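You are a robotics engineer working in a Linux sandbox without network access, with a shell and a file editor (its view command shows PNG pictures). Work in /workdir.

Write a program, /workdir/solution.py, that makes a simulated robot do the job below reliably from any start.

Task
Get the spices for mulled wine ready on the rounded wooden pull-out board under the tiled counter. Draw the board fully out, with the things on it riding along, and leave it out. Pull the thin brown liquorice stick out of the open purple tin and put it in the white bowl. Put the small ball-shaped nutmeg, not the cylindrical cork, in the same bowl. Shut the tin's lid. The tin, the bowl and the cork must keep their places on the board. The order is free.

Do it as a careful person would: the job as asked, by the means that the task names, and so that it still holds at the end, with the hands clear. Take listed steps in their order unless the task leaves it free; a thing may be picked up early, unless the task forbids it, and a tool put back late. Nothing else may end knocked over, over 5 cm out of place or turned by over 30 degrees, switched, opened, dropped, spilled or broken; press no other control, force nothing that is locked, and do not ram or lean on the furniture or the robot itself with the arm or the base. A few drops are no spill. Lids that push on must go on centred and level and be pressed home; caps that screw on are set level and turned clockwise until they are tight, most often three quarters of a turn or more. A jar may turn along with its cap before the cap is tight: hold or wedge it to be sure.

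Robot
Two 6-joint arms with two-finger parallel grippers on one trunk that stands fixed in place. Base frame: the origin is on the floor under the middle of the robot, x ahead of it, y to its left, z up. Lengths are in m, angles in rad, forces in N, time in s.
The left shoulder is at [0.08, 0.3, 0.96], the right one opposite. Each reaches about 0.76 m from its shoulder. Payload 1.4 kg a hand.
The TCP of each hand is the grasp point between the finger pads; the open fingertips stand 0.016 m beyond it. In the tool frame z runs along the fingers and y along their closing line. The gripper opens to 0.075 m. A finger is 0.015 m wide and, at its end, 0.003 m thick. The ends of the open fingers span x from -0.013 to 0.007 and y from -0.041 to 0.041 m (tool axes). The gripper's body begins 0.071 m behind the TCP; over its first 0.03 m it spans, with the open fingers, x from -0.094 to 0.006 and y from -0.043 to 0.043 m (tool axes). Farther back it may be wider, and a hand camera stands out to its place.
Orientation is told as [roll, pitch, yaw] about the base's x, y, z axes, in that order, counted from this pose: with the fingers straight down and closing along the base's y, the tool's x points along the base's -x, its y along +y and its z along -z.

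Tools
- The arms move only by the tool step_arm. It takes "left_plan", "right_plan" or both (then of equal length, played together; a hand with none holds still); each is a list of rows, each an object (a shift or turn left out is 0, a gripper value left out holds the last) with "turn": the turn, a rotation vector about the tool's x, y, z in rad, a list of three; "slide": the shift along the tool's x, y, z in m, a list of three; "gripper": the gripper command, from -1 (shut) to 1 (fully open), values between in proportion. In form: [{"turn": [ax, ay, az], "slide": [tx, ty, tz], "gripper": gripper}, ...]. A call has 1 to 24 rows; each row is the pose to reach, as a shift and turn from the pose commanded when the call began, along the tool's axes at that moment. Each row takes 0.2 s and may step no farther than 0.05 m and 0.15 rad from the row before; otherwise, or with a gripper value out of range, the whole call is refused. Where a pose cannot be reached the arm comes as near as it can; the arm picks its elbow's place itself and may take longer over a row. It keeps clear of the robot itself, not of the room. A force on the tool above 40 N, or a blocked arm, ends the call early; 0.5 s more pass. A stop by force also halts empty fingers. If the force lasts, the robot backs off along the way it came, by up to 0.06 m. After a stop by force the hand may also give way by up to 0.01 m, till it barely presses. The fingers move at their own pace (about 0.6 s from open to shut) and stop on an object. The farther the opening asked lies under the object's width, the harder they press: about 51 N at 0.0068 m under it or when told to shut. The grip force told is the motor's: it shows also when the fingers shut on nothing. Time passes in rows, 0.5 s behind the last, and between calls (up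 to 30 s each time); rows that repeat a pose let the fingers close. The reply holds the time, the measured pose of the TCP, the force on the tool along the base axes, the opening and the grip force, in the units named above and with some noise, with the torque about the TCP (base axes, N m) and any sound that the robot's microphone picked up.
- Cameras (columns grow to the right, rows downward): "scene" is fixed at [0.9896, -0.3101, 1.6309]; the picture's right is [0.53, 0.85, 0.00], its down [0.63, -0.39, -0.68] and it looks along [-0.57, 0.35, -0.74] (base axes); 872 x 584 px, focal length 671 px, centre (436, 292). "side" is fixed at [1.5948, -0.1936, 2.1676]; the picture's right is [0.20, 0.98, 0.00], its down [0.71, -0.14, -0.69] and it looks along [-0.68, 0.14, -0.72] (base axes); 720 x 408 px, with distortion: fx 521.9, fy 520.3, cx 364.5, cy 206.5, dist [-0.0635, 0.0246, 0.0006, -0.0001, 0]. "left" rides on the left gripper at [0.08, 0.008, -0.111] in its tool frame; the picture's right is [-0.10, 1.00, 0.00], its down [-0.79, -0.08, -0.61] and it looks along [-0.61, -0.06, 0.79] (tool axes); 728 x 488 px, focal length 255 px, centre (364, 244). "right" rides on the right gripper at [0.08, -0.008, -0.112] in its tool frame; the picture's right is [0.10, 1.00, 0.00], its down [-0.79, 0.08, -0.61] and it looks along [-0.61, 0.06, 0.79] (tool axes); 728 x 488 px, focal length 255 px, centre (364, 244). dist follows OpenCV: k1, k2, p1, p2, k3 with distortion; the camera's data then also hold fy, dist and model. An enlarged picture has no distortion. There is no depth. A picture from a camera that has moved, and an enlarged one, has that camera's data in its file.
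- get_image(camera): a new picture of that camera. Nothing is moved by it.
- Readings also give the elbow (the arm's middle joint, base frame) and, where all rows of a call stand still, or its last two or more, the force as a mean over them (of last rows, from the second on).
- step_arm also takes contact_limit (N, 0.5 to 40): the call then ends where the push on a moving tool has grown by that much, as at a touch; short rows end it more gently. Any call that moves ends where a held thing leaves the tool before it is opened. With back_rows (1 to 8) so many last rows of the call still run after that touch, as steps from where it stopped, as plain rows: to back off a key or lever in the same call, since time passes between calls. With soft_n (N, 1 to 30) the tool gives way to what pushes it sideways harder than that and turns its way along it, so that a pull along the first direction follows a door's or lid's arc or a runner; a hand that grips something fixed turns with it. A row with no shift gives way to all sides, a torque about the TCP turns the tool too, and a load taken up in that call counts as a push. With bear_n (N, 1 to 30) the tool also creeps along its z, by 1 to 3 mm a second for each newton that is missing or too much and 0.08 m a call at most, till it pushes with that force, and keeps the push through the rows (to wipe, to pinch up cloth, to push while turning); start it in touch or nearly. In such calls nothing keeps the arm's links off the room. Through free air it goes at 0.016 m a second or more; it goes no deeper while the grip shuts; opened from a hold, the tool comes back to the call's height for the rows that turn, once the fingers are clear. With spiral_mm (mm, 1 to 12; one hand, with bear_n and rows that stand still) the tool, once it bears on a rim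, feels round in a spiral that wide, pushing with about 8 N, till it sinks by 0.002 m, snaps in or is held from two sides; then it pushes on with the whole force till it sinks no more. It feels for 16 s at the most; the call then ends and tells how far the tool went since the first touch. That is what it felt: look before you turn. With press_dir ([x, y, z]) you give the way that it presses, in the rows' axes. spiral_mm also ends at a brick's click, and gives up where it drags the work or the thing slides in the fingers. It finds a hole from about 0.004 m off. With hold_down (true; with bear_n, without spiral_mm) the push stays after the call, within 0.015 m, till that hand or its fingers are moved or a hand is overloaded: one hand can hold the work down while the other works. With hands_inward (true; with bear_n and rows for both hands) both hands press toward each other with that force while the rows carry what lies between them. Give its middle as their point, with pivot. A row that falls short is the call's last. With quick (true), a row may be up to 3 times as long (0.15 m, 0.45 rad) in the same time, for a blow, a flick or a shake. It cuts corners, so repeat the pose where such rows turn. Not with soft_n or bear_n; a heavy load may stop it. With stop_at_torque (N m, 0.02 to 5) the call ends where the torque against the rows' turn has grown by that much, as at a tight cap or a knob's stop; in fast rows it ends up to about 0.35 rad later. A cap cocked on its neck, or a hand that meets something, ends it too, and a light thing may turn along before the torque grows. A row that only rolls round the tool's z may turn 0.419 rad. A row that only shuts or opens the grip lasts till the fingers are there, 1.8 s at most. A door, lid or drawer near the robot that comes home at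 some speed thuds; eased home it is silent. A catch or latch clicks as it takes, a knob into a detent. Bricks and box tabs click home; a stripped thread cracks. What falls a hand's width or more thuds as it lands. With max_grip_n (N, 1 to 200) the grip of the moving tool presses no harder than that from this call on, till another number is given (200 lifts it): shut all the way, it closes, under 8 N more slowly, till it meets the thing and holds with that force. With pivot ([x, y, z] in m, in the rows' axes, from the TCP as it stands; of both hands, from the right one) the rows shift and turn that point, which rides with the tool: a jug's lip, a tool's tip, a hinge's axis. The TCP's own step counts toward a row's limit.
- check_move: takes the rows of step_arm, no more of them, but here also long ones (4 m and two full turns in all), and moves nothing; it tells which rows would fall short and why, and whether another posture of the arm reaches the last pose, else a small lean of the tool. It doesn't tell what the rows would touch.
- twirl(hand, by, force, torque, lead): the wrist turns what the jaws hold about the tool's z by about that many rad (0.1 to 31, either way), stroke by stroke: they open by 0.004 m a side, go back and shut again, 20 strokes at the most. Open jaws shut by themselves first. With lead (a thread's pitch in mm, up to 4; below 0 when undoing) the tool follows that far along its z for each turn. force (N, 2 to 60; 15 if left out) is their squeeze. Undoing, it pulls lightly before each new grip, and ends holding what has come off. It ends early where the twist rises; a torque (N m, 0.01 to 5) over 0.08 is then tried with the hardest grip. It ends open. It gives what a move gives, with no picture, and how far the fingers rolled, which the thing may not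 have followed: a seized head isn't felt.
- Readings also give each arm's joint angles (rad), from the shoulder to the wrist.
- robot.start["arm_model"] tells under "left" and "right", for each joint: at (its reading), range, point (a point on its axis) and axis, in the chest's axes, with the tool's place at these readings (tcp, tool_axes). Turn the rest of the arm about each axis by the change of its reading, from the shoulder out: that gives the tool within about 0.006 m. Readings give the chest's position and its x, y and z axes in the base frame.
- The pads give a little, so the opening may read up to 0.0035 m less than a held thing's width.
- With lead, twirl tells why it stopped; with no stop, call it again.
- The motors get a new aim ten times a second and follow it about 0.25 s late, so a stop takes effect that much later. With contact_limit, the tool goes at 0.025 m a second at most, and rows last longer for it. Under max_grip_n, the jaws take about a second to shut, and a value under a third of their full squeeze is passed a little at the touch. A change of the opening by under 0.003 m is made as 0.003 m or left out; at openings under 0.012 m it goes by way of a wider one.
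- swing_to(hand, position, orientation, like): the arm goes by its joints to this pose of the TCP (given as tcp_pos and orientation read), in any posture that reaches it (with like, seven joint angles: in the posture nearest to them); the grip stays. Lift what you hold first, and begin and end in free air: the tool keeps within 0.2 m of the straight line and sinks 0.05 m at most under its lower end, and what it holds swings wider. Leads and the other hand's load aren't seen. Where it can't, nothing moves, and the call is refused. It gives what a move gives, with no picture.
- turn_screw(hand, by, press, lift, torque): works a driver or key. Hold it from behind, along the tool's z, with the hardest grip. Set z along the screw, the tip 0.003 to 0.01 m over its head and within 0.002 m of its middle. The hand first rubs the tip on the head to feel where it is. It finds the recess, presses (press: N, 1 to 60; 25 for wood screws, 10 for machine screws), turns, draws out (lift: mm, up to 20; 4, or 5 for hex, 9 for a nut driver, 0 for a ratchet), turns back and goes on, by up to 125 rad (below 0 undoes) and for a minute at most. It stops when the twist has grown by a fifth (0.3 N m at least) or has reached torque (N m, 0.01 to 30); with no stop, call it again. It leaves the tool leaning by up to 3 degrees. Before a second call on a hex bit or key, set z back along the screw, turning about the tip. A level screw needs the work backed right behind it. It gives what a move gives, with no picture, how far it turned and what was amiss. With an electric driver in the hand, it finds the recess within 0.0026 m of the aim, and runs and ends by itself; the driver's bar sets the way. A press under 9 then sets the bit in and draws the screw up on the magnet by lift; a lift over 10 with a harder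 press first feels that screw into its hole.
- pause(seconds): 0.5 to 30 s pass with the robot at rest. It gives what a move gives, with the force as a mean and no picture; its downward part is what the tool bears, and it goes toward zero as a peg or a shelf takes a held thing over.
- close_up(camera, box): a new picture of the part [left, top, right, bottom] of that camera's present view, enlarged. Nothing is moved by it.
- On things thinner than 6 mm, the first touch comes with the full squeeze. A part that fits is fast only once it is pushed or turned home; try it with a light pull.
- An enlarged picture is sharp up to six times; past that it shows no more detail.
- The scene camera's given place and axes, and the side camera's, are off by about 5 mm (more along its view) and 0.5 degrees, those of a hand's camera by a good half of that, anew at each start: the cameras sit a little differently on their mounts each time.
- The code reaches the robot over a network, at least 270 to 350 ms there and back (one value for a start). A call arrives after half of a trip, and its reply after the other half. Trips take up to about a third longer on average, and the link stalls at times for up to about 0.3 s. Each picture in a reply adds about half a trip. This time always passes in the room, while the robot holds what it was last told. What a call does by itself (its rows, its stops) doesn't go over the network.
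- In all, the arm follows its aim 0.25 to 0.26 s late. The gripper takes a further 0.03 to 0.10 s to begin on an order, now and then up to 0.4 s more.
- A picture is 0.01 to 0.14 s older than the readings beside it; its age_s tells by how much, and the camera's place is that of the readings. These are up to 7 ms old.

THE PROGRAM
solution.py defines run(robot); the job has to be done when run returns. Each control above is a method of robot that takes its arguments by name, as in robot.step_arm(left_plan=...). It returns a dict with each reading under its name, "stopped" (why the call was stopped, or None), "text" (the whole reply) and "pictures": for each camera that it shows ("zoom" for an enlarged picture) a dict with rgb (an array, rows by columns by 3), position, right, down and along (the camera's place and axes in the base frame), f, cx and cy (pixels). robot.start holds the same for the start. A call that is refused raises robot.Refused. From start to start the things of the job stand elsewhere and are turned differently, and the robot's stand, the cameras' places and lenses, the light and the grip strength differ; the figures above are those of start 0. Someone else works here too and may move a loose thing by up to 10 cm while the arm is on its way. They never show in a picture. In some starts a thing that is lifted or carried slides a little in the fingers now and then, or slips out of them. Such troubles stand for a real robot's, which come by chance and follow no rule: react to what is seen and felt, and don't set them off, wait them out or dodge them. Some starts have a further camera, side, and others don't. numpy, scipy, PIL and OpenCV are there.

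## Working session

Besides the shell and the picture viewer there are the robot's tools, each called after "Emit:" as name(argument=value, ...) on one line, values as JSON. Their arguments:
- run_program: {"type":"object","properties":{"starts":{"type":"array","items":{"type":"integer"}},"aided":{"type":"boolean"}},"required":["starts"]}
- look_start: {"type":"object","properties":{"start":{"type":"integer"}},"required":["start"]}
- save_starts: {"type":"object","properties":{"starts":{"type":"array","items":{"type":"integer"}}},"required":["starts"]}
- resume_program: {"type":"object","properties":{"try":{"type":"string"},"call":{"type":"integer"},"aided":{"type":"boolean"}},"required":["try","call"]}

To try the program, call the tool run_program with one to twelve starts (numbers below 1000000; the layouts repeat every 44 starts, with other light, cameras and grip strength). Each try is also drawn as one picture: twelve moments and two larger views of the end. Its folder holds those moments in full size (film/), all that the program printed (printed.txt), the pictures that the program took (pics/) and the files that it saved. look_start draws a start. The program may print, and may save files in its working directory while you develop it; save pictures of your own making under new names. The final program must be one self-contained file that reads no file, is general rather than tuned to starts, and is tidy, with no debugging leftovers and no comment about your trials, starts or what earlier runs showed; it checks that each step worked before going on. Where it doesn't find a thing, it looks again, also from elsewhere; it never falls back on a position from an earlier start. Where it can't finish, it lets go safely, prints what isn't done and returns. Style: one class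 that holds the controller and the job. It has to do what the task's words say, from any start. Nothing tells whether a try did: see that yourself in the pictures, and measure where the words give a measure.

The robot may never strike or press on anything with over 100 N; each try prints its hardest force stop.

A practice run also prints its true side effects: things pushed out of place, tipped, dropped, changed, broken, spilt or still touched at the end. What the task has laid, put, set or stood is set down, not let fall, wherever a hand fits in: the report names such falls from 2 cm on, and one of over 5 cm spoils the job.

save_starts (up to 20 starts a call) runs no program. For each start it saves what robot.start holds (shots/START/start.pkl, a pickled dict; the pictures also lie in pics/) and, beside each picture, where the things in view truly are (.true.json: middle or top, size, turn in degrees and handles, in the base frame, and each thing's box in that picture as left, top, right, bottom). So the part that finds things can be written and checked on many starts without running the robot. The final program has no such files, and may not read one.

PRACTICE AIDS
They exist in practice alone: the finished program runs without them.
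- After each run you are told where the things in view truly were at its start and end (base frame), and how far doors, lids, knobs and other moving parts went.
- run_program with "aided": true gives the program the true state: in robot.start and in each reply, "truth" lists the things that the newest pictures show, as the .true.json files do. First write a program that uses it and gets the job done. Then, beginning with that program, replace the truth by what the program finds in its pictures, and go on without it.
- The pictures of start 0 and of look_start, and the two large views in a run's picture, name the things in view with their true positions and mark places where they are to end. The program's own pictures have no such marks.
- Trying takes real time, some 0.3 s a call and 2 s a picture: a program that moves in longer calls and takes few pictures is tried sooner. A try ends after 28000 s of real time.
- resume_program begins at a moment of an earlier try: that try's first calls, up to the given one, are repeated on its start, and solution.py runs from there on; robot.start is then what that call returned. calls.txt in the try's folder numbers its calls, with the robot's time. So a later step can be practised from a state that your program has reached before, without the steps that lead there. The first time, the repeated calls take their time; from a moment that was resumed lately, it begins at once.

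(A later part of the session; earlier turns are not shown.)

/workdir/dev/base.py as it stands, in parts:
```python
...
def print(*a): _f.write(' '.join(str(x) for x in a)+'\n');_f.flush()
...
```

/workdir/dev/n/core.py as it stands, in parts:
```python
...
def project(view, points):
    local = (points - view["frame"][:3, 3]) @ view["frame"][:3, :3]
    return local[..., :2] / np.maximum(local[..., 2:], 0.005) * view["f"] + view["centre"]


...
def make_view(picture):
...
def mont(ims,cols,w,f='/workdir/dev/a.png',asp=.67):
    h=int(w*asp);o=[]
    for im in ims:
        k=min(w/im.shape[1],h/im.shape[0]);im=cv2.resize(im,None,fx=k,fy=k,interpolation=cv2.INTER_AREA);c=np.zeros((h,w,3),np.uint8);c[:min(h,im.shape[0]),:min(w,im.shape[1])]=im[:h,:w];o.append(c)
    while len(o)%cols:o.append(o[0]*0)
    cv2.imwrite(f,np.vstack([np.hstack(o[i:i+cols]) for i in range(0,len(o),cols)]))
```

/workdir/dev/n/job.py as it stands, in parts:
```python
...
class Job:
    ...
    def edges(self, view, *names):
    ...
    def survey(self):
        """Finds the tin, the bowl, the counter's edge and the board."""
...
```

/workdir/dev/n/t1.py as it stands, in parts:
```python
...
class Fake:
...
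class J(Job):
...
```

```bash
cd /workdir; sed -n 420,921p dev/n/job.py
```

```text
        tools = self.chain(hand, resample(path, run, int(run[-1]) + 1), False)[0]
        for start in range(0, len(tools) - 1, 24):
            moves = inv(tools[start]) @ tools[start + 1:start + 25]
            self.step(hand, [{"slide": move[:3, 3].tolist(), "turn": turn_vector(move).tolist()} for move in moves])
            if self.state["stopped"]:
                raise RuntimeError(f"the {hand} arm was stopped: {self.state['stopped']}")

    def step(self, hand, rows, **options):
        self.state = self.robot.step_arm(**{hand + "_plan": rows}, **options)

    def grip(self, hand, opening, force=200):
        self.step(hand, [{"gripper": 2 * opening / 0.075 - 1}], max_grip_n=force)

    def slide(self, hand, *tools, pace=0.012):
        """Moves the tool through these poses in straight lines."""
        path = [self.tool(hand)]
        for tool in tools:
            move = inv(path[-1]) @ tool
            share = np.linspace(0, 1, int(norm(move[:3, 3]) / 0.02) + 2)[1:]
            path.extend(path[-1] @ pose(np.outer(share, move[:3, 3])) @ turn(turn_vector(move), share))
        self.play(hand, self.solve(hand, np.array(path[1:]), self.joints(hand))[0], pace)

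    def settle(self, hand, tool, within=0.002):
        """Makes up for the arm's lag till the tool is at this pose."""
        for _ in range(3):
            miss = inv(self.tool(hand)) @ tool
            if norm(miss[:3, 3]) < within and norm(turn_vector(miss)) < 0.03:
                break
            self.slide(hand, tool)

    def travel(self, hand, goal):
        """Takes the arm to these joint angles on a curve that keeps clear; a load stays low and over the board."""
        start, share = self.joints(hand), np.linspace(0, 1, 22)[1:, None]
        line = start + share * (goal - start)
        bends = np.hstack([3 * share * (1 - share) ** 2, 3 * share ** 2 * (1 - share)])
        margin = 0.02 if self.held else 0.03 + 0.03 * (np.trace(self.doubt[hand]) > 0.5 * (JOINT_DOUBT ** 2).sum())
        low, high = self.limits(hand)
        best = np.zeros((2, 6))
        for spread in (0, 0.35, 0.25, 0.2, 0.15, 0.1, 0.07, 0.05):
            tries = best + spread * self.random.normal(size=(40 if spread else 1, 2, 6)) * [1, 1, 1, 1.5, 1, 0.7]
            tries[0] = best
            paths = np.clip(line + bends @ tries, low, high)
            gaps = self.clearance(hand, paths, self.opening(hand), thin=3)
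            places = self.chain(hand, paths)[0][..., :3, 3]
            cost = 3000 * (np.maximum(margin - gaps, 0) ** 2).sum(1) + 0.05 * norm(tries, axis=2).sum(1)
            if self.held:
                cost += 3 * places[..., 2].mean(1) + np.maximum(0.04 - self.inside_edge(places), 0).sum(1)
            k = np.argmin(cost)
            best = tries[k]
            if not self.held and gaps[k].min() >= min(margin, gaps[k, 0], gaps[k, -1]):
                break
        if gaps[k].min() < min(0, gaps[k, 0]):
            raise RuntimeError(f"no clear path for the {hand} arm")
        self.play(hand, paths[k], 0.02 if self.held else 0.035)

    def approach(self, hand, tool):
        """Brings the tool to a pose in free air, after the other arm has made room."""
        if self.working != hand:
            self.park()
        self.working = hand
        goal = self.choose(hand, tool[None, None], np.zeros(1), 0.0)[2]
        if goal is None:
            raise RuntimeError(f"the {hand} hand can't get there")
        self.travel(hand, goal[0])
        self.settle(hand, tool, 0.004)

    def park(self):
        if self.working:
            self.travel(self.working, PARKED)
        self.working = None

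    # Seeing

    def align(self, view, edges, twists, spread):
        """Moves an outline along twists till it lies on the picture's edges.

        Gives the shift along each twist, its covariance, and how many points lie on an edge and are in sight.
        """
        points, normals, hues = edges
        motion = twists[:, :3] + np.cross(twists[:, 3:], points[:, None])
        stiffness, root = inv(spread), np.linalg.cholesky(spread)

        def pixels(shifts):
            return project(view, points + np.tensordot(shifts, motion, (-1, 1)))

        shift = np.zeros(len(twists))
        for scale, reach in ((1, 14), (0.7, 12), (0.4, 9), (0.2, 6), (0.1, 4)):
            tries = np.vstack([shift, shift + scale * self.random.normal(size=(400, len(shift))) @ root.T])
            merit = np.clip(contrast(view, pixels(tries), normals, hues, reach)[0], -0.1, 0.35).sum(1)
            shift = tries[np.argmax(merit - 0.1 * (tries @ stiffness * tries).sum(1))]
        for reach in (10, 6, 4, 3, 2, 2):
            at, offsets = pixels(shift), np.arange(-2 * reach, 2 * reach + 1)
            slopes = ((pixels(shift + 1e-4 * np.eye(len(shift))) - at) * normals).sum(-1) / 1e-4
            drop, seen = contrast(view, at + offsets[:, None, None] * normals, normals, hues, 1.5 + reach / 4)
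            weight, seen = np.maximum(drop, 0) ** 3, seen[2 * reach]
            peak = offsets[(weight * np.exp(-0.5 * (offsets / reach) ** 2)[:, None]).argmax(0)]
            weight *= np.abs(offsets[:, None] - peak) <= 3
            miss = offsets @ weight / (weight.sum(0) + 1e-9)
            trust = np.minimum(weight.max(0) / 0.25 ** 3, 1) * seen
            for _ in range(5):
                pull = slopes * trust / (1 + (2 * miss / reach) ** 2) ** 2 / (3 * reach)
                firmness = pull @ slopes.T + stiffness
                change = np.linalg.solve(firmness, pull @ miss - stiffness @ shift)
                shift, miss = shift + change, miss - change @ slopes
        return shift, inv(firmness), ((np.abs(miss) < 2.5) & (trust > 0.2)).sum(), max(seen.sum(), 60)

    def edges(self, view, *names):
        parts = [(part, HUES[name]) for name in names for part in self.parts(name)]
        others = {"tin", "bowl", "counter" if "board" in names else "tin"} - set(names)
        edges = outline(view, *zip(*parts), self.parts(*others))
        if names[0] in ("board", "counter"):
            front = apply(inv(self.frames[names[0]]), edges[0])[:, 0] > (0.02 if names[0] == "board" else -0.001)
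            edges = [column[front] for column in edges]
        return edges

    def fit(self, view, name, guesses, spread, least=0.45):
        """Finds where a modelled thing stands, starting from each guess; spread is in its x, y and yaw."""
        known, best = self.frames.get(name), (0, None, 0)
        for guess in guesses:
            self.frames[name] = guess
            twists = np.array([[*guess[:3, 0], 0, 0, 0], [*guess[:3, 1], 0, 0, 0], [*np.cross(guess[:3, 3], Z), *Z]])
            (x, y, yaw), _, hits, seen = self.align(view, self.edges(view, name), twists, np.diag(spread) ** 2)
            if hits > least * seen and hits > best[0]:
                best = (hits, guess @ pose([x, y, 0]) @ turn(Z, yaw))
        del self.frames[name]
        if best[0] or known is not None:
            self.frames[name] = best[1] if best[0] else known
        return best[0] > 0

    def picture(self, camera, around=None):
        """A view from a camera where it is believed to be; a fixed one is enlarged round the given points."""
        if camera in HANDS or around is None:
            view = make_view(self.robot.get_image(camera=camera)["pictures"][camera])
        else:
            whole = make_view(self.robot.start["pictures"][camera])
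            pixels, size = project(whole, around), whole["clear"].shape[::-1]
            low, high = pixels.min(0) - 15, pixels.max(0) + 15
            half = np.minimum(((high - low) / size).max(), 1) * np.array(size) / 2
            middle = np.clip((low + high) / 2, half, size - half)
            box = [int(value) for value in (*(middle - half), *(middle + half))]
            view = make_view(self.robot.close_up(camera=camera, box=box)["pictures"]["zoom"])
        view["frame"] = view["frame"] @ pose(self.camera_shift[camera])
        if camera in HANDS:
            view["frame"] = self.tool(camera) @ inv(self.chain(camera, self.joints(camera), False)[0]) @ view["frame"]
        for hand in HANDS:
            blocks, links = self.arm_parts(hand)
            view["clear"] &= ~cover(view, blocks[:7] if hand == camera else blocks + links, 3 if hand == camera else 8)
        return view

    def look(self, camera, around=None):
        """A view that agrees with the models, or None. The scene camera moves the models, the others follow."""
        view = self.picture(camera, np.vstack(self.parts("tin", "bowl")) if around is None else around)
        if camera == "scene":
            self.fit(view, "tin", [self.frames["tin"]], (0.01, 0.01, 0.05), 0.55)
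            self.fit(view, "bowl", [self.frames["bowl"]], (0.015, 0.015, 0.001), 0.55)
            return view
        if camera in HANDS:
            before, points, axes = self.chain(camera, self.joints(camera))
            twists = -np.vstack([np.c_[np.cross(points, axes), axes], np.eye(6)[:3]])
            spread = self.doubt[camera] + np.diag(JOINT_PLAY ** 2)
        else:
            twists, spread = -np.c_[view["frame"][:3, :3].T, np.zeros((3, 3))], 0.02 ** 2 * np.eye(3)
        shift, doubt, hits, seen = self.align(view, self.edges(view, "tin", "bowl"), twists, spread)
        view["matched"] = hits > 0.55 * seen
        if view["matched"] and camera in HANDS:
            self.error[camera], self.doubt[camera] = self.error[camera] + shift, doubt
            view["frame"] = self.tool(camera) @ inv(before) @ view["frame"]
        elif view["matched"]:
            self.camera_shift[camera] += shift
            view["frame"] = view["frame"] @ pose(shift)
        return view if view["matched"] or camera in HANDS else None

    def peer(self, hand, target, side=0.0):
        """Takes a hand's camera to where it sees a point well, and looks."""
        toward = target - self.base(hand)
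        swing, tilt, away = grid(np.linspace(-1.2, 1.2, 13), np.linspace(0.3, 1.1, 9), (0.13, 0.16, 0.19, 0.22, 0.25)).T
        tools = pose(target) @ pointing(np.arctan2(toward[1], toward[0]) + swing, tilt) @ pose(-0.02 * X - np.outer(away, Z))
        bonus = -0.02 * np.abs(swing - side) - 0.02 * np.abs(tilt - 0.55) - 0.1 * away
        k = self.choose(hand, tools[:, None], bonus, self.opening(hand), 0.055, False)[1]
        if k is None:
            raise RuntimeError(f"the {hand} hand finds no place to look from")
        self.approach(hand, tools[k])
        return self.look(hand)

    def calibrate(self, hand, count):
        """Looks at the tin from several sides till that many views have matched the models."""
        for side in (0.0, 0.5, -0.5, 0.25, -0.25, 0.8):
            count -= self.peer(hand, self.frames["tin"][:3, 3] + 0.04 * Z, side)["matched"]
            if count == 0:
                return
        raise RuntimeError(f"the {hand} camera doesn't make out the tin")

    def centre_camera(self, hand):
        """Finds from the fingers in its picture how a hand's camera sits on its mount."""
        view = make_view(self.robot.start["pictures"][hand])
        tool = self.chain(hand, self.joints(hand), False)[0]
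        edges = outline(view, [apply(tool, block) for block in finger_blocks(self.opening(hand))[:4]], [GREY] * 4)
        twists = -np.c_[view["frame"][:3, :3].T, np.zeros((3, 3))]
        shift, _, hits, seen = self.align(view, edges, twists, 0.003 ** 2 * np.eye(3))
        self.camera_shift[hand] = shift * (hits > 0.25 * seen)

    def surface(self, view, name, where):
        """The pixels in which the tin's floor or lid, the bowl's inside or the bare board is in sight."""
        box, lid = self.parts("tin")
        bowl, = self.parts("bowl")
        if where == "board":
            board, = self.parts("board")
            shown, hiding = board[board[:, 2] > BOARD_TOP - 0.01], [box, lid, bowl] + self.parts("counter")
            if "cork" in self.things and name != "cork":
                hiding.append(lathe([(0.014, -0.023), (0.014, 0.023)], 12) + self.things["cork"][:3, 3])
        elif where == "bowl":
            shown, hiding = bowl[bowl[:, 2] > bowl[:, 2].max() - 0.001], [lid]
        elif self.lid > 0.5:
            shown, hiding = box[box[:, 2] > BOARD_TOP + 0.01], [lid]
        else:
            shown, hiding = lid, []
        return view["clear"] & ~cv2.dilate(np.uint8(~cover(view, [shown]) | cover(view, hiding)), np.ones((5, 5))).astype(bool)

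    @staticmethod
    def evidence(view, shade, surface, frames, half, radius):
        """How well the outline of a capsule shows at each of these frames: from -0.4 to 0.6, 0 where hidden."""
        ends = np.linspace(0, 2 * np.pi, 12 if radius > 0.008 else 8, endpoint=False)
        sides = grid(np.linspace(-1, 1, int(half / 0.0025) + 2)[1:-1], (-np.pi / 2, np.pi / 2))
        along, angle = np.vstack([np.c_[np.sign(np.cos(ends)), ends], sides]).T[:, None, :, None]
        centre, axis = frames[:, None, :3, 3], frames[:, None, :3, 0]
        ray = unit(centre - view["frame"][:3, 3])
        across = unit(np.cross(axis, ray))
        outward = np.cos(angle) * np.cross(ray, across) + np.sin(angle) * across
        inner, outer = (project(view, centre + half * along * axis + r * outward) for r in (radius - 0.004, radius + 0.0045))
        drop = np.clip(sample(shade, outer) - sample(shade, inner), 0, 1)
        return ((drop - 0.4) * (sample(surface, inner) & sample(surface, outer))).mean(1)

    def search(self, view, name, where):
        """The best evidence for a thing on one surface in a view, and its frame."""
        half, radius = CAPSULES[name]
        if where == "board":
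            spots = apply(self.frames["board"], grid(np.arange(-0.15, 0.28, 0.004), np.arange(-0.32, 0.32, 0.004), [0]))
            spots = spots[(self.inside_edge(spots) > 0) & (apply(inv(self.frames["counter"]), spots)[:, 0] > 0.02)]
        else:
            reach = TIN_HALF - radius if where == "tin" else (0.03, 0.03)
            spots = apply(self.frames[where], grid(*(np.arange(-r, r, 0.003) for r in reach), [0]))
        shade, surface = view["logs"] @ np.float32(BACKDROPS[where]), self.surface(view, name, where)

        def rate(places, yaws, half):
            frames = pose(places) @ turn(Z, yaws) @ turn(Y, np.pi / 2 * (name == "cork"))
            frames[:, 2, 3] = self.rest_height(name, where, frames)
            return self.evidence(view, shade, surface, frames, half, radius), frames

        spots = spots[np.argsort(-rate(spots, 0.0, 0.0 if name == "stick" else half)[0])[:300]]
        index, yaws = grid(range(len(spots)), np.arange(20 if name == "stick" else 1) * np.pi / 20).T
        tries = np.c_[spots[index.astype(int)], yaws]
        best = tries[np.argmax(rate(tries[:, :3], yaws, half)[0])]
        for scale in (1, 1, 0.5):
            steps = scale * self.random.normal(size=(400, 4)) * [0.002 + half / 4, 0.002, 0, 0.06]
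            tries = best + steps @ turn(Z, best[3]).T
            best = tries[np.argsort(-rate(tries[:, :3], tries[:, 3], half)[0])[:25]].mean(0)
        score, frames = rate(best[None, :3], best[3:], half)
        return score[0], frames[0]

    def spot(self, name, cameras):
        """Looks for a thing with these cameras as they stand, and notes where it lies."""
        expected = self.whereabouts[name]
        for camera in cameras:
            around = np.vstack(self.parts(expected))
            view = self.look(camera, around[apply(inv(self.frames["counter"]), around)[:, 0] > 0])
            if view is None:
                continue
            if "cork" not in self.things:
                score, frame = self.search(view, "cork", "board")
                if score > 0.3:
                    self.things["cork"] = frame
            for where in sorted(BACKDROPS, key=lambda place: place != expected):
                score, frame = self.search(view, name, where)
                if score > (0.12 if where == expected else 0.25):
                    self.things[name], self.whereabouts[name] = frame, where
                    return True
        return False

    def locate(self, name):
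        """Finds a thing: as the cameras stand, then with the arms out of the way, then from close by."""
        if self.working and self.spot(name, [self.working]):
            return
        self.park()
        if self.spot(name, self.fixed_cameras):
            return
        tin = self.frames["tin"]
        likely = self.things[name][:3, 3] if name in self.things else tin[:3, 3] + 0.1 * tin[:3, 0] * (name == "nutmeg")
        for target in (likely, tin[:3, 3], self.frames["bowl"][:3, 3]):
            for hand in HANDS:
                for side in (0.0, 0.6, -0.6):
                    self.peer(hand, target, side)
                    if self.spot(name, [hand]):
                        return
        raise RuntimeError(f"the {name} is nowhere to be seen")

    def survey(self):
        """Finds the tin, the bowl, the counter's edge and the board."""
        for camera in self.fixed_cameras * 2:
            self.frames = {}
            view = self.picture(camera, np.array(grid((0.2, 0.9), (-0.6, 0.6), [BOARD_TOP])))
            _, _, sizes, centres = cv2.connectedComponentsWithStats(np.uint8((view["hues"][PURPLE] > 0.25) & view["clear"]))
            if len(sizes) < 2:
                continue
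            eye = view["frame"][:3, 3]
            ray = view["frame"][:3, :3] @ np.append(centres[1 + sizes[1:, -1].argmax()] - view["centre"], view["f"])
            middle = eye + ray * (BOARD_TOP + 0.06 - eye[2]) / ray[2] - 0.06 * Z
            around = pose(middle) @ turn(Z, np.arange(12) * np.pi / 6)
            if not (self.fit(view, "tin", around @ pose(-0.02 * X), (0.02, 0.02, 0.2))
                    and self.fit(view, "bowl", around @ pose(0.22 * X), (0.06, 0.06, 0.001))):
                continue
            self.fit(view, "tin", [self.frames["tin"]], (0.01, 0.01, 0.1))
            if not self.fit(view, "counter", self.frames["tin"] @ pose(np.outer([-0.08, -0.13], X)), (0.03, 0.001, 0.05), 0.25):
                continue
            middle = (inv(self.frames["counter"]) @ (self.frames["tin"] + self.frames["bowl"]) / 2)[1, 3]
            guesses = self.frames["counter"] @ pose(grid((0.03, 0.1, 0.17), middle + np.array([-0.05, 0.05]), [0]))
            if self.fit(view, "board", guesses, (0.03, 0.04, 0.001), 0.3):
                self.look("scene")
                return
        raise RuntimeError("the board with the tin and the bowl isn't to be seen")

    # The job

    def pull(self, hand, outward, room):
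        """Pulls at the board in short steps. Gives how far it came and whether it met its stop."""
        start, asked, moved = self.tool(hand)[:3, 3], 0.0, 0.0
        while moved < room + 0.04 and asked - moved < 0.045:
            before, asked = moved, asked + 0.012
            slide = self.tool(hand)[:3, :3].T @ outward * 0.012
            self.step(hand, [{"slide": (slide * share).tolist()} for share in (0.5, 1)])
            moved = (self.tool(hand)[:3, 3] - start) @ outward
            if self.opening(hand) < BOARD_THICKNESS / 2:
                return moved, False
            if self.state["stopped"] or (moved > room - 0.025 and moved - before < 0.005):
                break
        return moved, moved > room - 0.025

    def draw_board(self):
        hand, outward = "right", self.frames["board"][:3, 0]
        self.calibrate(hand, 2)
        for _ in range(4):
            board = self.frames["board"]
            room = BOARD_OUT - (inv(self.frames["counter"]) @ board)[0, 3]
            angle, swing, tilt, side = grid(np.radians(range(-30, 61, 5)), np.radians(range(-30, 31, 10)), (0, 0.1, 0.2), (-1, 1)).T
            rim = np.c_[np.cos(angle), np.sin(angle)]
            normal = unit(np.c_[rim / BOARD_FRONT, 0 * angle])
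            inside = np.c_[rim * BOARD_FRONT, 0 * angle - BOARD_THICKNESS / 2] - 0.022 * normal
            heading = np.arctan2(-normal[:, 1], -normal[:, 0]) + swing
            grips = pose(inside) @ pointing(heading, np.pi / 2 - tilt) @ turn(Z, side * np.pi / 2)
            shifts = np.stack([0.07 * normal, 0 * normal, 0 * normal + (room + 0.01) * X, 0.06 * normal + room * X], 1)
            routes = board @ pose(shifts) @ grips[:, None]
            k = self.choose(hand, routes, -0.03 * tilt - 0.005 * np.abs(swing) - 0.002 * np.abs(angle), 0.075, 0.02, False)[1]
            if k is None:
                break
            self.grip(hand, 0.075)
            self.approach(hand, routes[k, 0])
            self.slide(hand, routes[k, 1])
            self.grip(hand, 0.0)
            moved, out = self.pull(hand, outward, room) if self.opening(hand) > BOARD_THICKNESS / 2 else (0.0, False)
            self.slide(hand, pose(-0.008 * outward * out) @ self.tool(hand))
            self.grip(hand, 0.075)
            self.slide(hand, pose(board[:3, :3] @ shifts[k, 0]) @ self.tool(hand))
            if self.ride(moved * outward) @ outward > room - 0.015 and out:
                return
        raise RuntimeError("the board doesn't come fully out")

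    def ride(self, guess):
        """Measures how far the board has carried its things, and moves their models along."""
        tin = self.frames["tin"]
        view = self.picture("scene", np.vstack([part + shift for part in self.parts("tin", "bowl") for shift in (0, guess)]))
        bowl = self.frames.pop("bowl")
        found = self.fit(view, "tin", pose(np.outer([1, 0.7, 0.35, 0], guess)) @ tin, (0.02, 0.008, 0.03))
        shift = (self.frames["tin"] - tin)[:3, 3] if found else guess
        self.frames.update(tin=self.frames["tin"] if found else pose(shift) @ tin, bowl=pose(shift) @ bowl,
                           board=pose(shift) @ self.frames["board"])
        self.things = {name: pose(shift) @ frame for name, frame in self.things.items()}
        self.fit(view, "bowl", [self.frames["bowl"]], (0.01, 0.01, 0.001))
        return shift

    def pick(self, name):
        """Takes a thing up with the hand that does it best. Gives that hand, or None if it came up empty."""
        plans = []
        for hand in HANDS:
            merit, route = self.plan_grasp(hand, name, self.things[name], self.whereabouts[name])
            if route is not None:
                direct = self.plan_into_bowl(hand, name, self.things[name], route[-1])[0] > 0.004
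                plans.append((merit + 0.006 * direct, hand, route))
        if not plans:
            raise RuntimeError(f"no hand can get at the {name}")
        _, hand, route = max(plans, key=lambda plan: plan[0])
        if self.working != hand:
            self.calibrate(hand, 1 if self.error[hand].any() else 2)
        self.grip(hand, OPENINGS[name])
        for _ in range(3):
            planned = self.things[name]
            self.approach(hand, route[0])
            self.spot(name, [hand] + self.fixed_cameras)
            move = inv(planned) @ self.things[name]
            if norm(move[:3, 3] * [0.4 if name == "stick" else 1, 1, 1]) < 0.008 and (name != "stick" or abs(move[1, 0]) < 0.15):
                route = pose((self.things[name] - planned)[:3, 3]) @ route
                break
            route = self.plan_grasp(hand, name, self.things[name], self.whereabouts[name])[1]
            if route is None or self.whereabouts[name] == "bowl":
                return None
        else:
            return None
        self.settle(hand, route[0])
        self.slide(hand, route[2])
        self.settle(hand, route[2], 0.0015)
        self.slide(hand, route[3], pace=0.006)
        self.grip(hand, 0.0, 25)
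        frame = pose(self.things[name][:3, 3], self.things[name][:3, :3])
        if self.opening(hand) < CAPSULES[name][1]:
            self.grip(hand, OPENINGS[name])
            self.slide(hand, route[0])
            return None
        self.held = name, inv(route[3]) @ frame
        del self.things[name]
        self.slide(hand, route[0])
        return hand

    def put_down(self, hand):
        """Sets the held thing down in the bowl or, if that is out of reach, on the board for the other hand."""
        name, grasp = self.held
        tool = self.tool(hand)
        merit, route, frame = self.plan_into_bowl(hand, name, tool @ grasp, tool)
        where = "bowl" if merit > (0.0 if hand == "right" else 0.004) else "board"
        if where == "board":
            _, route, frame = self.plan_relay(hand, name, tool @ grasp, tool)
        if route is None:
            raise RuntimeError(f"no place to set the {name} down")
        self.approach(hand, route[0])
        self.slide(hand, route[2])
        self.slide(hand, route[3], pace=0.006)
        self.grip(hand, self.opening(hand) + 0.014)
        self.held, self.things[name], self.whereabouts[name] = None, frame, where
        self.slide(hand, route[0])

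    def bring(self, name, *goals):
        """Moves a thing till it is seen on one of these surfaces."""
        for _ in range(8):
            self.locate(name)
            if self.whereabouts[name] in goals:
                return
            hand = self.pick(name)
            if hand:
                self.put_down(hand)
        raise RuntimeError(f"the {name} doesn't get there")

    def lid_angle(self):
        """The angle at which the lid's outline shows best."""
        view, lid, scores = self.picture("scene", np.vstack(self.parts("tin", "bowl"))), self.lid, {}
        for self.lid in np.radians([0, 4, 8, 12, *range(20, 121, 10)]):
            points, normals, hues = outline(view, self.parts("tin"), [PURPLE] * 2, self.parts("bowl"))
            drop, seen = contrast(view, project(view, points), normals, hues, 4)
            scores[self.lid] = (np.clip(drop, 0, 0.3) - 0.15)[seen].sum()
        self.lid = lid
        return max(scores, key=scores.get)

    def shut_lid(self):
        for press in (0.08, 0.14, 0.2):
            angles = np.linspace(self.lid, -press, 9)
            tips = (self.frames["tin"] @ pose(HINGE) @ turn(Y, angles) @ pose([-0.085, 0, LID_THICKNESS + 0.002]))[:, :3, 3]
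            behind = self.lid_frame()[:3, 2]
            tips = np.vstack([tips[0] + 0.04 * behind, tips, tips[-1] + 0.06 * Z])
            swing, tilt = grid(np.linspace(-0.6, 0.6, 9), np.radians([48, 55, 62, 69])).T
            axes = pose(axes=self.frames["tin"][:3, :3]) @ pointing(np.pi + swing, tilt) @ pose(-0.016 * Z)
            routes = pose(tips) @ axes[:, None]
            lid, self.lid = self.lid, 0.0
            bonus = -0.005 * np.abs(swing) - 0.01 * np.abs(tilt - 0.96)
            hand, k = max(((hand, *self.choose(hand, routes[:, :-2], bonus - 0.01 * (hand == "left"), 0.0)[:2]) for hand in HANDS),
                          key=lambda choice: choice[1])[::2]
            self.lid = lid
            if k is None:
                break
            if self.working != hand:
                self.calibrate(hand, 1)
            self.grip(hand, 0.0)
            self.approach(hand, routes[k, 0])
            self.slide(hand, *routes[k, 1:-1], pace=0.008)
            self.slide(hand, routes[k, -1])
            self.lid = 0.0
            self.park()
            self.lid = self.lid_angle()
            if self.lid == 0:
                return
        raise RuntimeError("the lid doesn't shut")

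    def run(self):
        for hand in HANDS:
            self.centre_camera(hand)
            self.play(hand, [PARKED], 0.035)
        self.survey()
        self.draw_board()
        self.bring("stick", "board", "bowl")
        self.shut_lid()
        self.bring("nutmeg", "bowl")
        self.bring("stick", "bowl")
        self.park()


def run(robot):
    Job(robot).run()
```

```bash
cd /workdir; cat dev/n/t1.py; cat dev/kin.py | head -60; cat dev/v.py; cat shots/0/pics/*scene*.true.json | head -80
```

```text
# survey on the saved starts
from job import *
import job,pickle,sys,time
from core import mont
sys.path.insert(0,'..');import kin
np.set_printoptions(precision=1,suppress=True,linewidth=220)
class Fake:
    def __init__(s,n): s.start=pickle.load(open(f'/workdir/shots/{n}/start.pkl','rb'))
    def get_image(s,camera): return s.start
    def close_up(s,camera,box):
        c=dict(s.start['pictures'][camera]);l,t,r,b=box;k=872/(r-l)
        c.update(rgb=cv2.resize(c['rgb'][t:b,l:r],None,fx=k,fy=k),f=c['f']*k,cx=(c['cx']-l)*k,cy=(c['cy']-t)*k);s.last=c;return dict(pictures=dict(zoom=c))
class J(Job):
    def align(s,*a):
        r=Job.align(s,*a);s.log.append((r[2],r[3]));return r
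    def fit(s,view,name,*a):
        s.log=[];r=Job.fit(s,view,name,*a);s.out.append(name[:4]+' %d/%d'%max(s.log));return r
if __name__=='__main__':
  for n in map(int,sys.argv[1:]):
    j=J(Fake(n));T=kin.truth(n);t0=time.time();j.out=[];j.log=[]
    try:j.survey()
    except RuntimeError as e: print(n,e,j.out);continue
    F=j.frames;sh=F['tin'][:2,3]-T['sweet tin']['centre'][:2];yaw=lambda f:np.degrees(np.arctan2(f[1,0],f[0,0]))+135
    h=np.array(T['pull-out board']['handles'][0]);b=F['board'][:3,3]+.275*F['board'][:3,0]-h-np.r_[sh,0]
    print(n,'tin',sh*1000,'%.1f'%yaw(F['tin']),'bowl',(F['bowl'][:2,3]-T['soup bowl']['centre'][:2]-sh)*1000,'cyaw %.1f'%yaw(F['counter']),'out %.3f'%(inv(F['counter'])@F['board'])[0,3],'board',np.array([b@kin.U,b@kin.V])*1000,*j.out,'%.0fs'%(time.time()-t0))
import pickle,numpy as np
from scipy.spatial.transform import Rotation as Rot
from scipy.optimize import least_squares
np.set_printoptions(precision=3,suppress=True,linewidth=200)
S=pickle.load(open('/workdir/shots/0/start.pkl','rb'))
CH=np.array([0,0,.96])
D0=np.diag([-1.,1,-1])
def rv(v): return Rot.from_rotvec(v).as_matrix()
IDX=[0,1,3,4,5,6]
def fk(h,q,M=None,pts=False):
    m=(M or S['arm_model'])[h]
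    R=np.eye(3);t=np.zeros(3);P=[]
    for k,i in enumerate(IDX):
        p=np.array(m['point'][i]);a=np.array(m['axis'][i]);a=a/np.linalg.norm(a)
        P.append(R@p+t+CH)
        r=rv(a*(q[k]-m['at'][i]))
        t=t+R@(p-r@p);R=R@r
    A=np.array(m['tool_axes']).T
    out=(R@np.array(m['tcp'])+t+CH,R@A)
    return out+(np.array(P),) if pts else out
def lim(h): 
    r=np.array(S['arm_model'][h]['range'])[IDX]; return r[:,0],r[:,1]
def ik(h,p,R,q0=None):
    lo,hi=lim(h)
    if q0 is None:q0=np.array(S['arm_model'][h]['at'])[IDX]
    def f(q):
        pp,RR=fk(h,q); return np.r_[pp-p,0.2*Rot.from_matrix(R.T@RR).as_rotvec()]
    s=least_squares(f,np.clip(q0,lo+1e-4,hi-1e-4),bounds=(lo,hi))
    return s.x,np.linalg.norm(s.fun),np.minimum(s.x-lo,hi-s.x).min()
def frame(z,x):
    z=np.array(z,float);z/=np.linalg.norm(z);x=np.array(x,float);x-=z*(x@z);x/=np.linalg.norm(x)
    return np.stack([x,np.cross(z,x),z],1)
U=np.array([-1,-1,0])/2**.5; V=np.array([1,-1,0])/2**.5; Z=np.array([0,0,1.])
import json,glob
def truth(s):
    T={}
    for f in sorted(glob.glob(f'/workdir/shots/{s}/pics/*.true.json')):
        for t in json.load(open(f))['things']: T[t['name']]=t
    return T
def ikn(h,p,R,q0=None,it=30):
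    """Gauss-Newton, limits ignored; returns q, error"""
    q=np.array(S['arm_model'][h]['at'])[IDX] if q0 is None else q0.copy()
    m=S['arm_model'][h]
    for _ in range(it):
        Rr=np.eye(3);t=np.zeros(3);P=[];A=[]
        for k,i in enumerate(IDX):
            pp=np.array(m['point'][i]);a=np.array(m['axis'][i]);a=a/np.linalg.norm(a)
            P.append(Rr@pp+t+CH);A.append(Rr@a)
            r=rv(a*(q[k]-m['at'][i]));t=t+Rr@(pp-r@pp);Rr=Rr@r
        tp=Rr@np.array(m['tcp'])+t+CH;TR=Rr@np.array(m['tool_axes']).T
        e=np.r_[p-tp,.2*Rot.from_matrix(R@TR.T).as_rotvec()]
        if np.linalg.norm(e)<1e-4:break
        A=np.array(A);J=np.vstack([np.cross(A,tp-np.array(P)).T,.2*A.T])
        d=np.linalg.solve(J.T@J+1e-4*np.eye(6),J.T@e);q+=d*min(1,.5/abs(d).max())
    return q,np.linalg.norm(e)
import sys,cv2,numpy as np
# usage: v.py cols width files...
cols=int(sys.argv[1]);w=int(sys.argv[2]);ims=[]
for f in sys.argv[3:]:
    im=cv2.imread(f); h=int(w*.67); k=min(w/im.shape[1],h/im.shape[0]); im=cv2.resize(im,None,fx=k,fy=k,interpolation=cv2.INTER_AREA)
    o=np.zeros((h,w,3),np.uint8);o[:min(h,im.shape[0]),:min(w,im.shape[1])]=im[:h,:w]
    cv2.putText(o,'/'.join(f.split('/')[-3:]).replace('pics/','')[-34:],(4,14),0,.45,(0,255,255),1);ims.append(o)
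while len(ims)%cols: ims.append(np.zeros_like(ims[0]))
cv2.imwrite('/workdir/dev/a.png',np.vstack([np.hstack(ims[i:i+cols]) for i in range(0,len(ims),cols)]))
{"time_s": 0.0, "things": [{"name": "pull-out board", "centre": [0.799, 0.215, 0.786], "handles": [[0.529, -0.055, 0.786]], "moves": "slides", "axis": [-0.71, -0.71, 0.0], "now": 0.05, "shut_open": [0.0, 0.2], "box": [406, 281, 647, 584]}, {"name": "liquorice root", "centre": [0.552, 0.176, 0.809], "size": [0.085, 0.01, 0.01], "yaw": -45.0, "tilt": 0, "foot_top_z": [0.804, 0.814], "box": [551, 325, 563, 362]}, {"name": "soup bowl", "centre": [0.656, -0.044, 0.83], "size": [0.15, 0.143, 0.061], "yaw": -140.0, "tilt": 0, "foot_top_z": [0.8, 0.861], "box": [417, 400, 536, 510]}, {"name": "nutmeg", "centre": [0.492, 0.091, 0.809], "size": [0.026, 0.02, 0.019], "yaw": -161.0, "tilt": 14, "foot_top_z": [0.797, 0.822], "box": [481, 336, 496, 351]}, {"name": "sweet tin lid", "centre": [0.501, 0.125, 0.918], "handles": [[0.487, 0.11, 0.975]], "moves": "turns", "axis": [0.71, -0.71, 0.0], "pivot": [0.516, 0.14, 0.866], "now": 110.0, "shut_open": [0.0, 110.0], "box": [496, 230, 535, 354]}, {"name": "sweet tin", "centre": [0.556, 0.18, 0.832], "size": [0.14, 0.11, 0.064], "yaw": 135.0, "tilt": 0, "foot_top_z": [0.8, 0.864], "box": [518, 285, 607, 394]}]}
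```

View /workdir/start0/pics/000_scene.png

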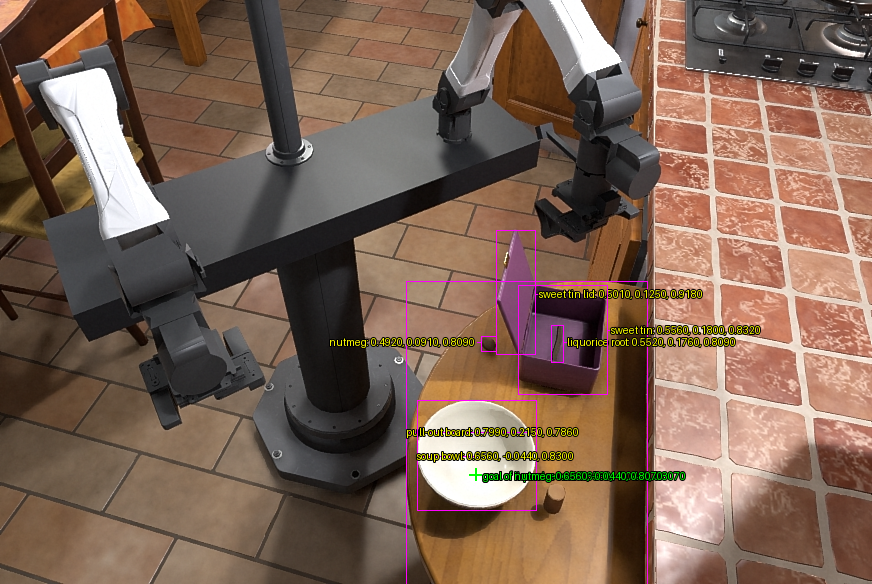

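```bash
cd /workdir/dev/n; grep -n "def draw" -A22 core.py | head -50; grep -n "def mont" -A12 core.py
cat > t1b.py <<'E'
from t1 import *
def show(j,c,names=('tin','bowl','board','counter')):
    v=make_view(c);im=np.ascontiguousarray(c['rgb'][...,::-1]).copy()
    for nm in names:
        if nm not in j.frames: continue
        for p in project(v,j.edges(v,nm)[0]): cv2.circle(im,(int(round(p[0])),int(round(p[1]))),1,(0,255,0) if nm!='counter' else (255,255,0),-1)
    return im
if __name__=='__main__':
  ims=[]
  for n in map(int,sys.argv[1:]):
    r=Fake(n);j=J(r);j.out=[];j.log=[];j.survey();F=j.frames
    print(n,(inv(F['counter'])@F['board'])[0,3])
    ims.append(show(j,r.start['pictures']['scene']))
  mont(ims,2,872)
E
python3 t1b.py 0 5 9 23
```

```text
139:def draw(view,*dbgs):
140-    im=view['rgb'][:,:,::-1].copy()
141-    for d in dbgs:
142-      for q,g,o in zip(d['at'],d['good'],d['seen']):
143-        if o:cv2.circle(im,(int(round(q[0])),int(round(q[1]))),1,(0,255,0) if g else (0,0,255),-1)
144-    return im
145-def mont(ims,cols,w,f='/workdir/dev/a.png',asp=.67):
146-    h=int(w*asp);o=[]
147-    for im in ims:
148-        k=min(w/im.shape[1],h/im.shape[0]);im=cv2.resize(im,None,fx=k,fy=k,interpolation=cv2.INTER_AREA);c=np.zeros((h,w,3),np.uint8);c[:min(h,im.shape[0]),:min(w,im.shape[1])]=im[:h,:w];o.append(c)
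149-    while len(o)%cols:o.append(o[0]*0)
150-    cv2.imwrite(f,np.vstack([np.hstack(o[i:i+cols]) for i in range(0,len(o),cols)]))
145:def mont(ims,cols,w,f='/workdir/dev/a.png',asp=.67):
146-    h=int(w*asp);o=[]
147-    for im in ims:
148-        k=min(w/im.shape[1],h/im.shape[0]);im=cv2.resize(im,None,fx=k,fy=k,interpolation=cv2.INTER_AREA);c=np.zeros((h,w,3),np.uint8);c[:min(h,im.shape[0]),:min(w,im.shape[1])]=im[:h,:w];o.append(c)
149-    while len(o)%cols:o.append(o[0]*0)
150-    cv2.imwrite(f,np.vstack([np.hstack(o[i:i+cols]) for i in range(0,len(o),cols)]))
0 0.0400024259427505
5 0.0373279752010206
9 0.035599767832926954
23 0.025439365396089153
```

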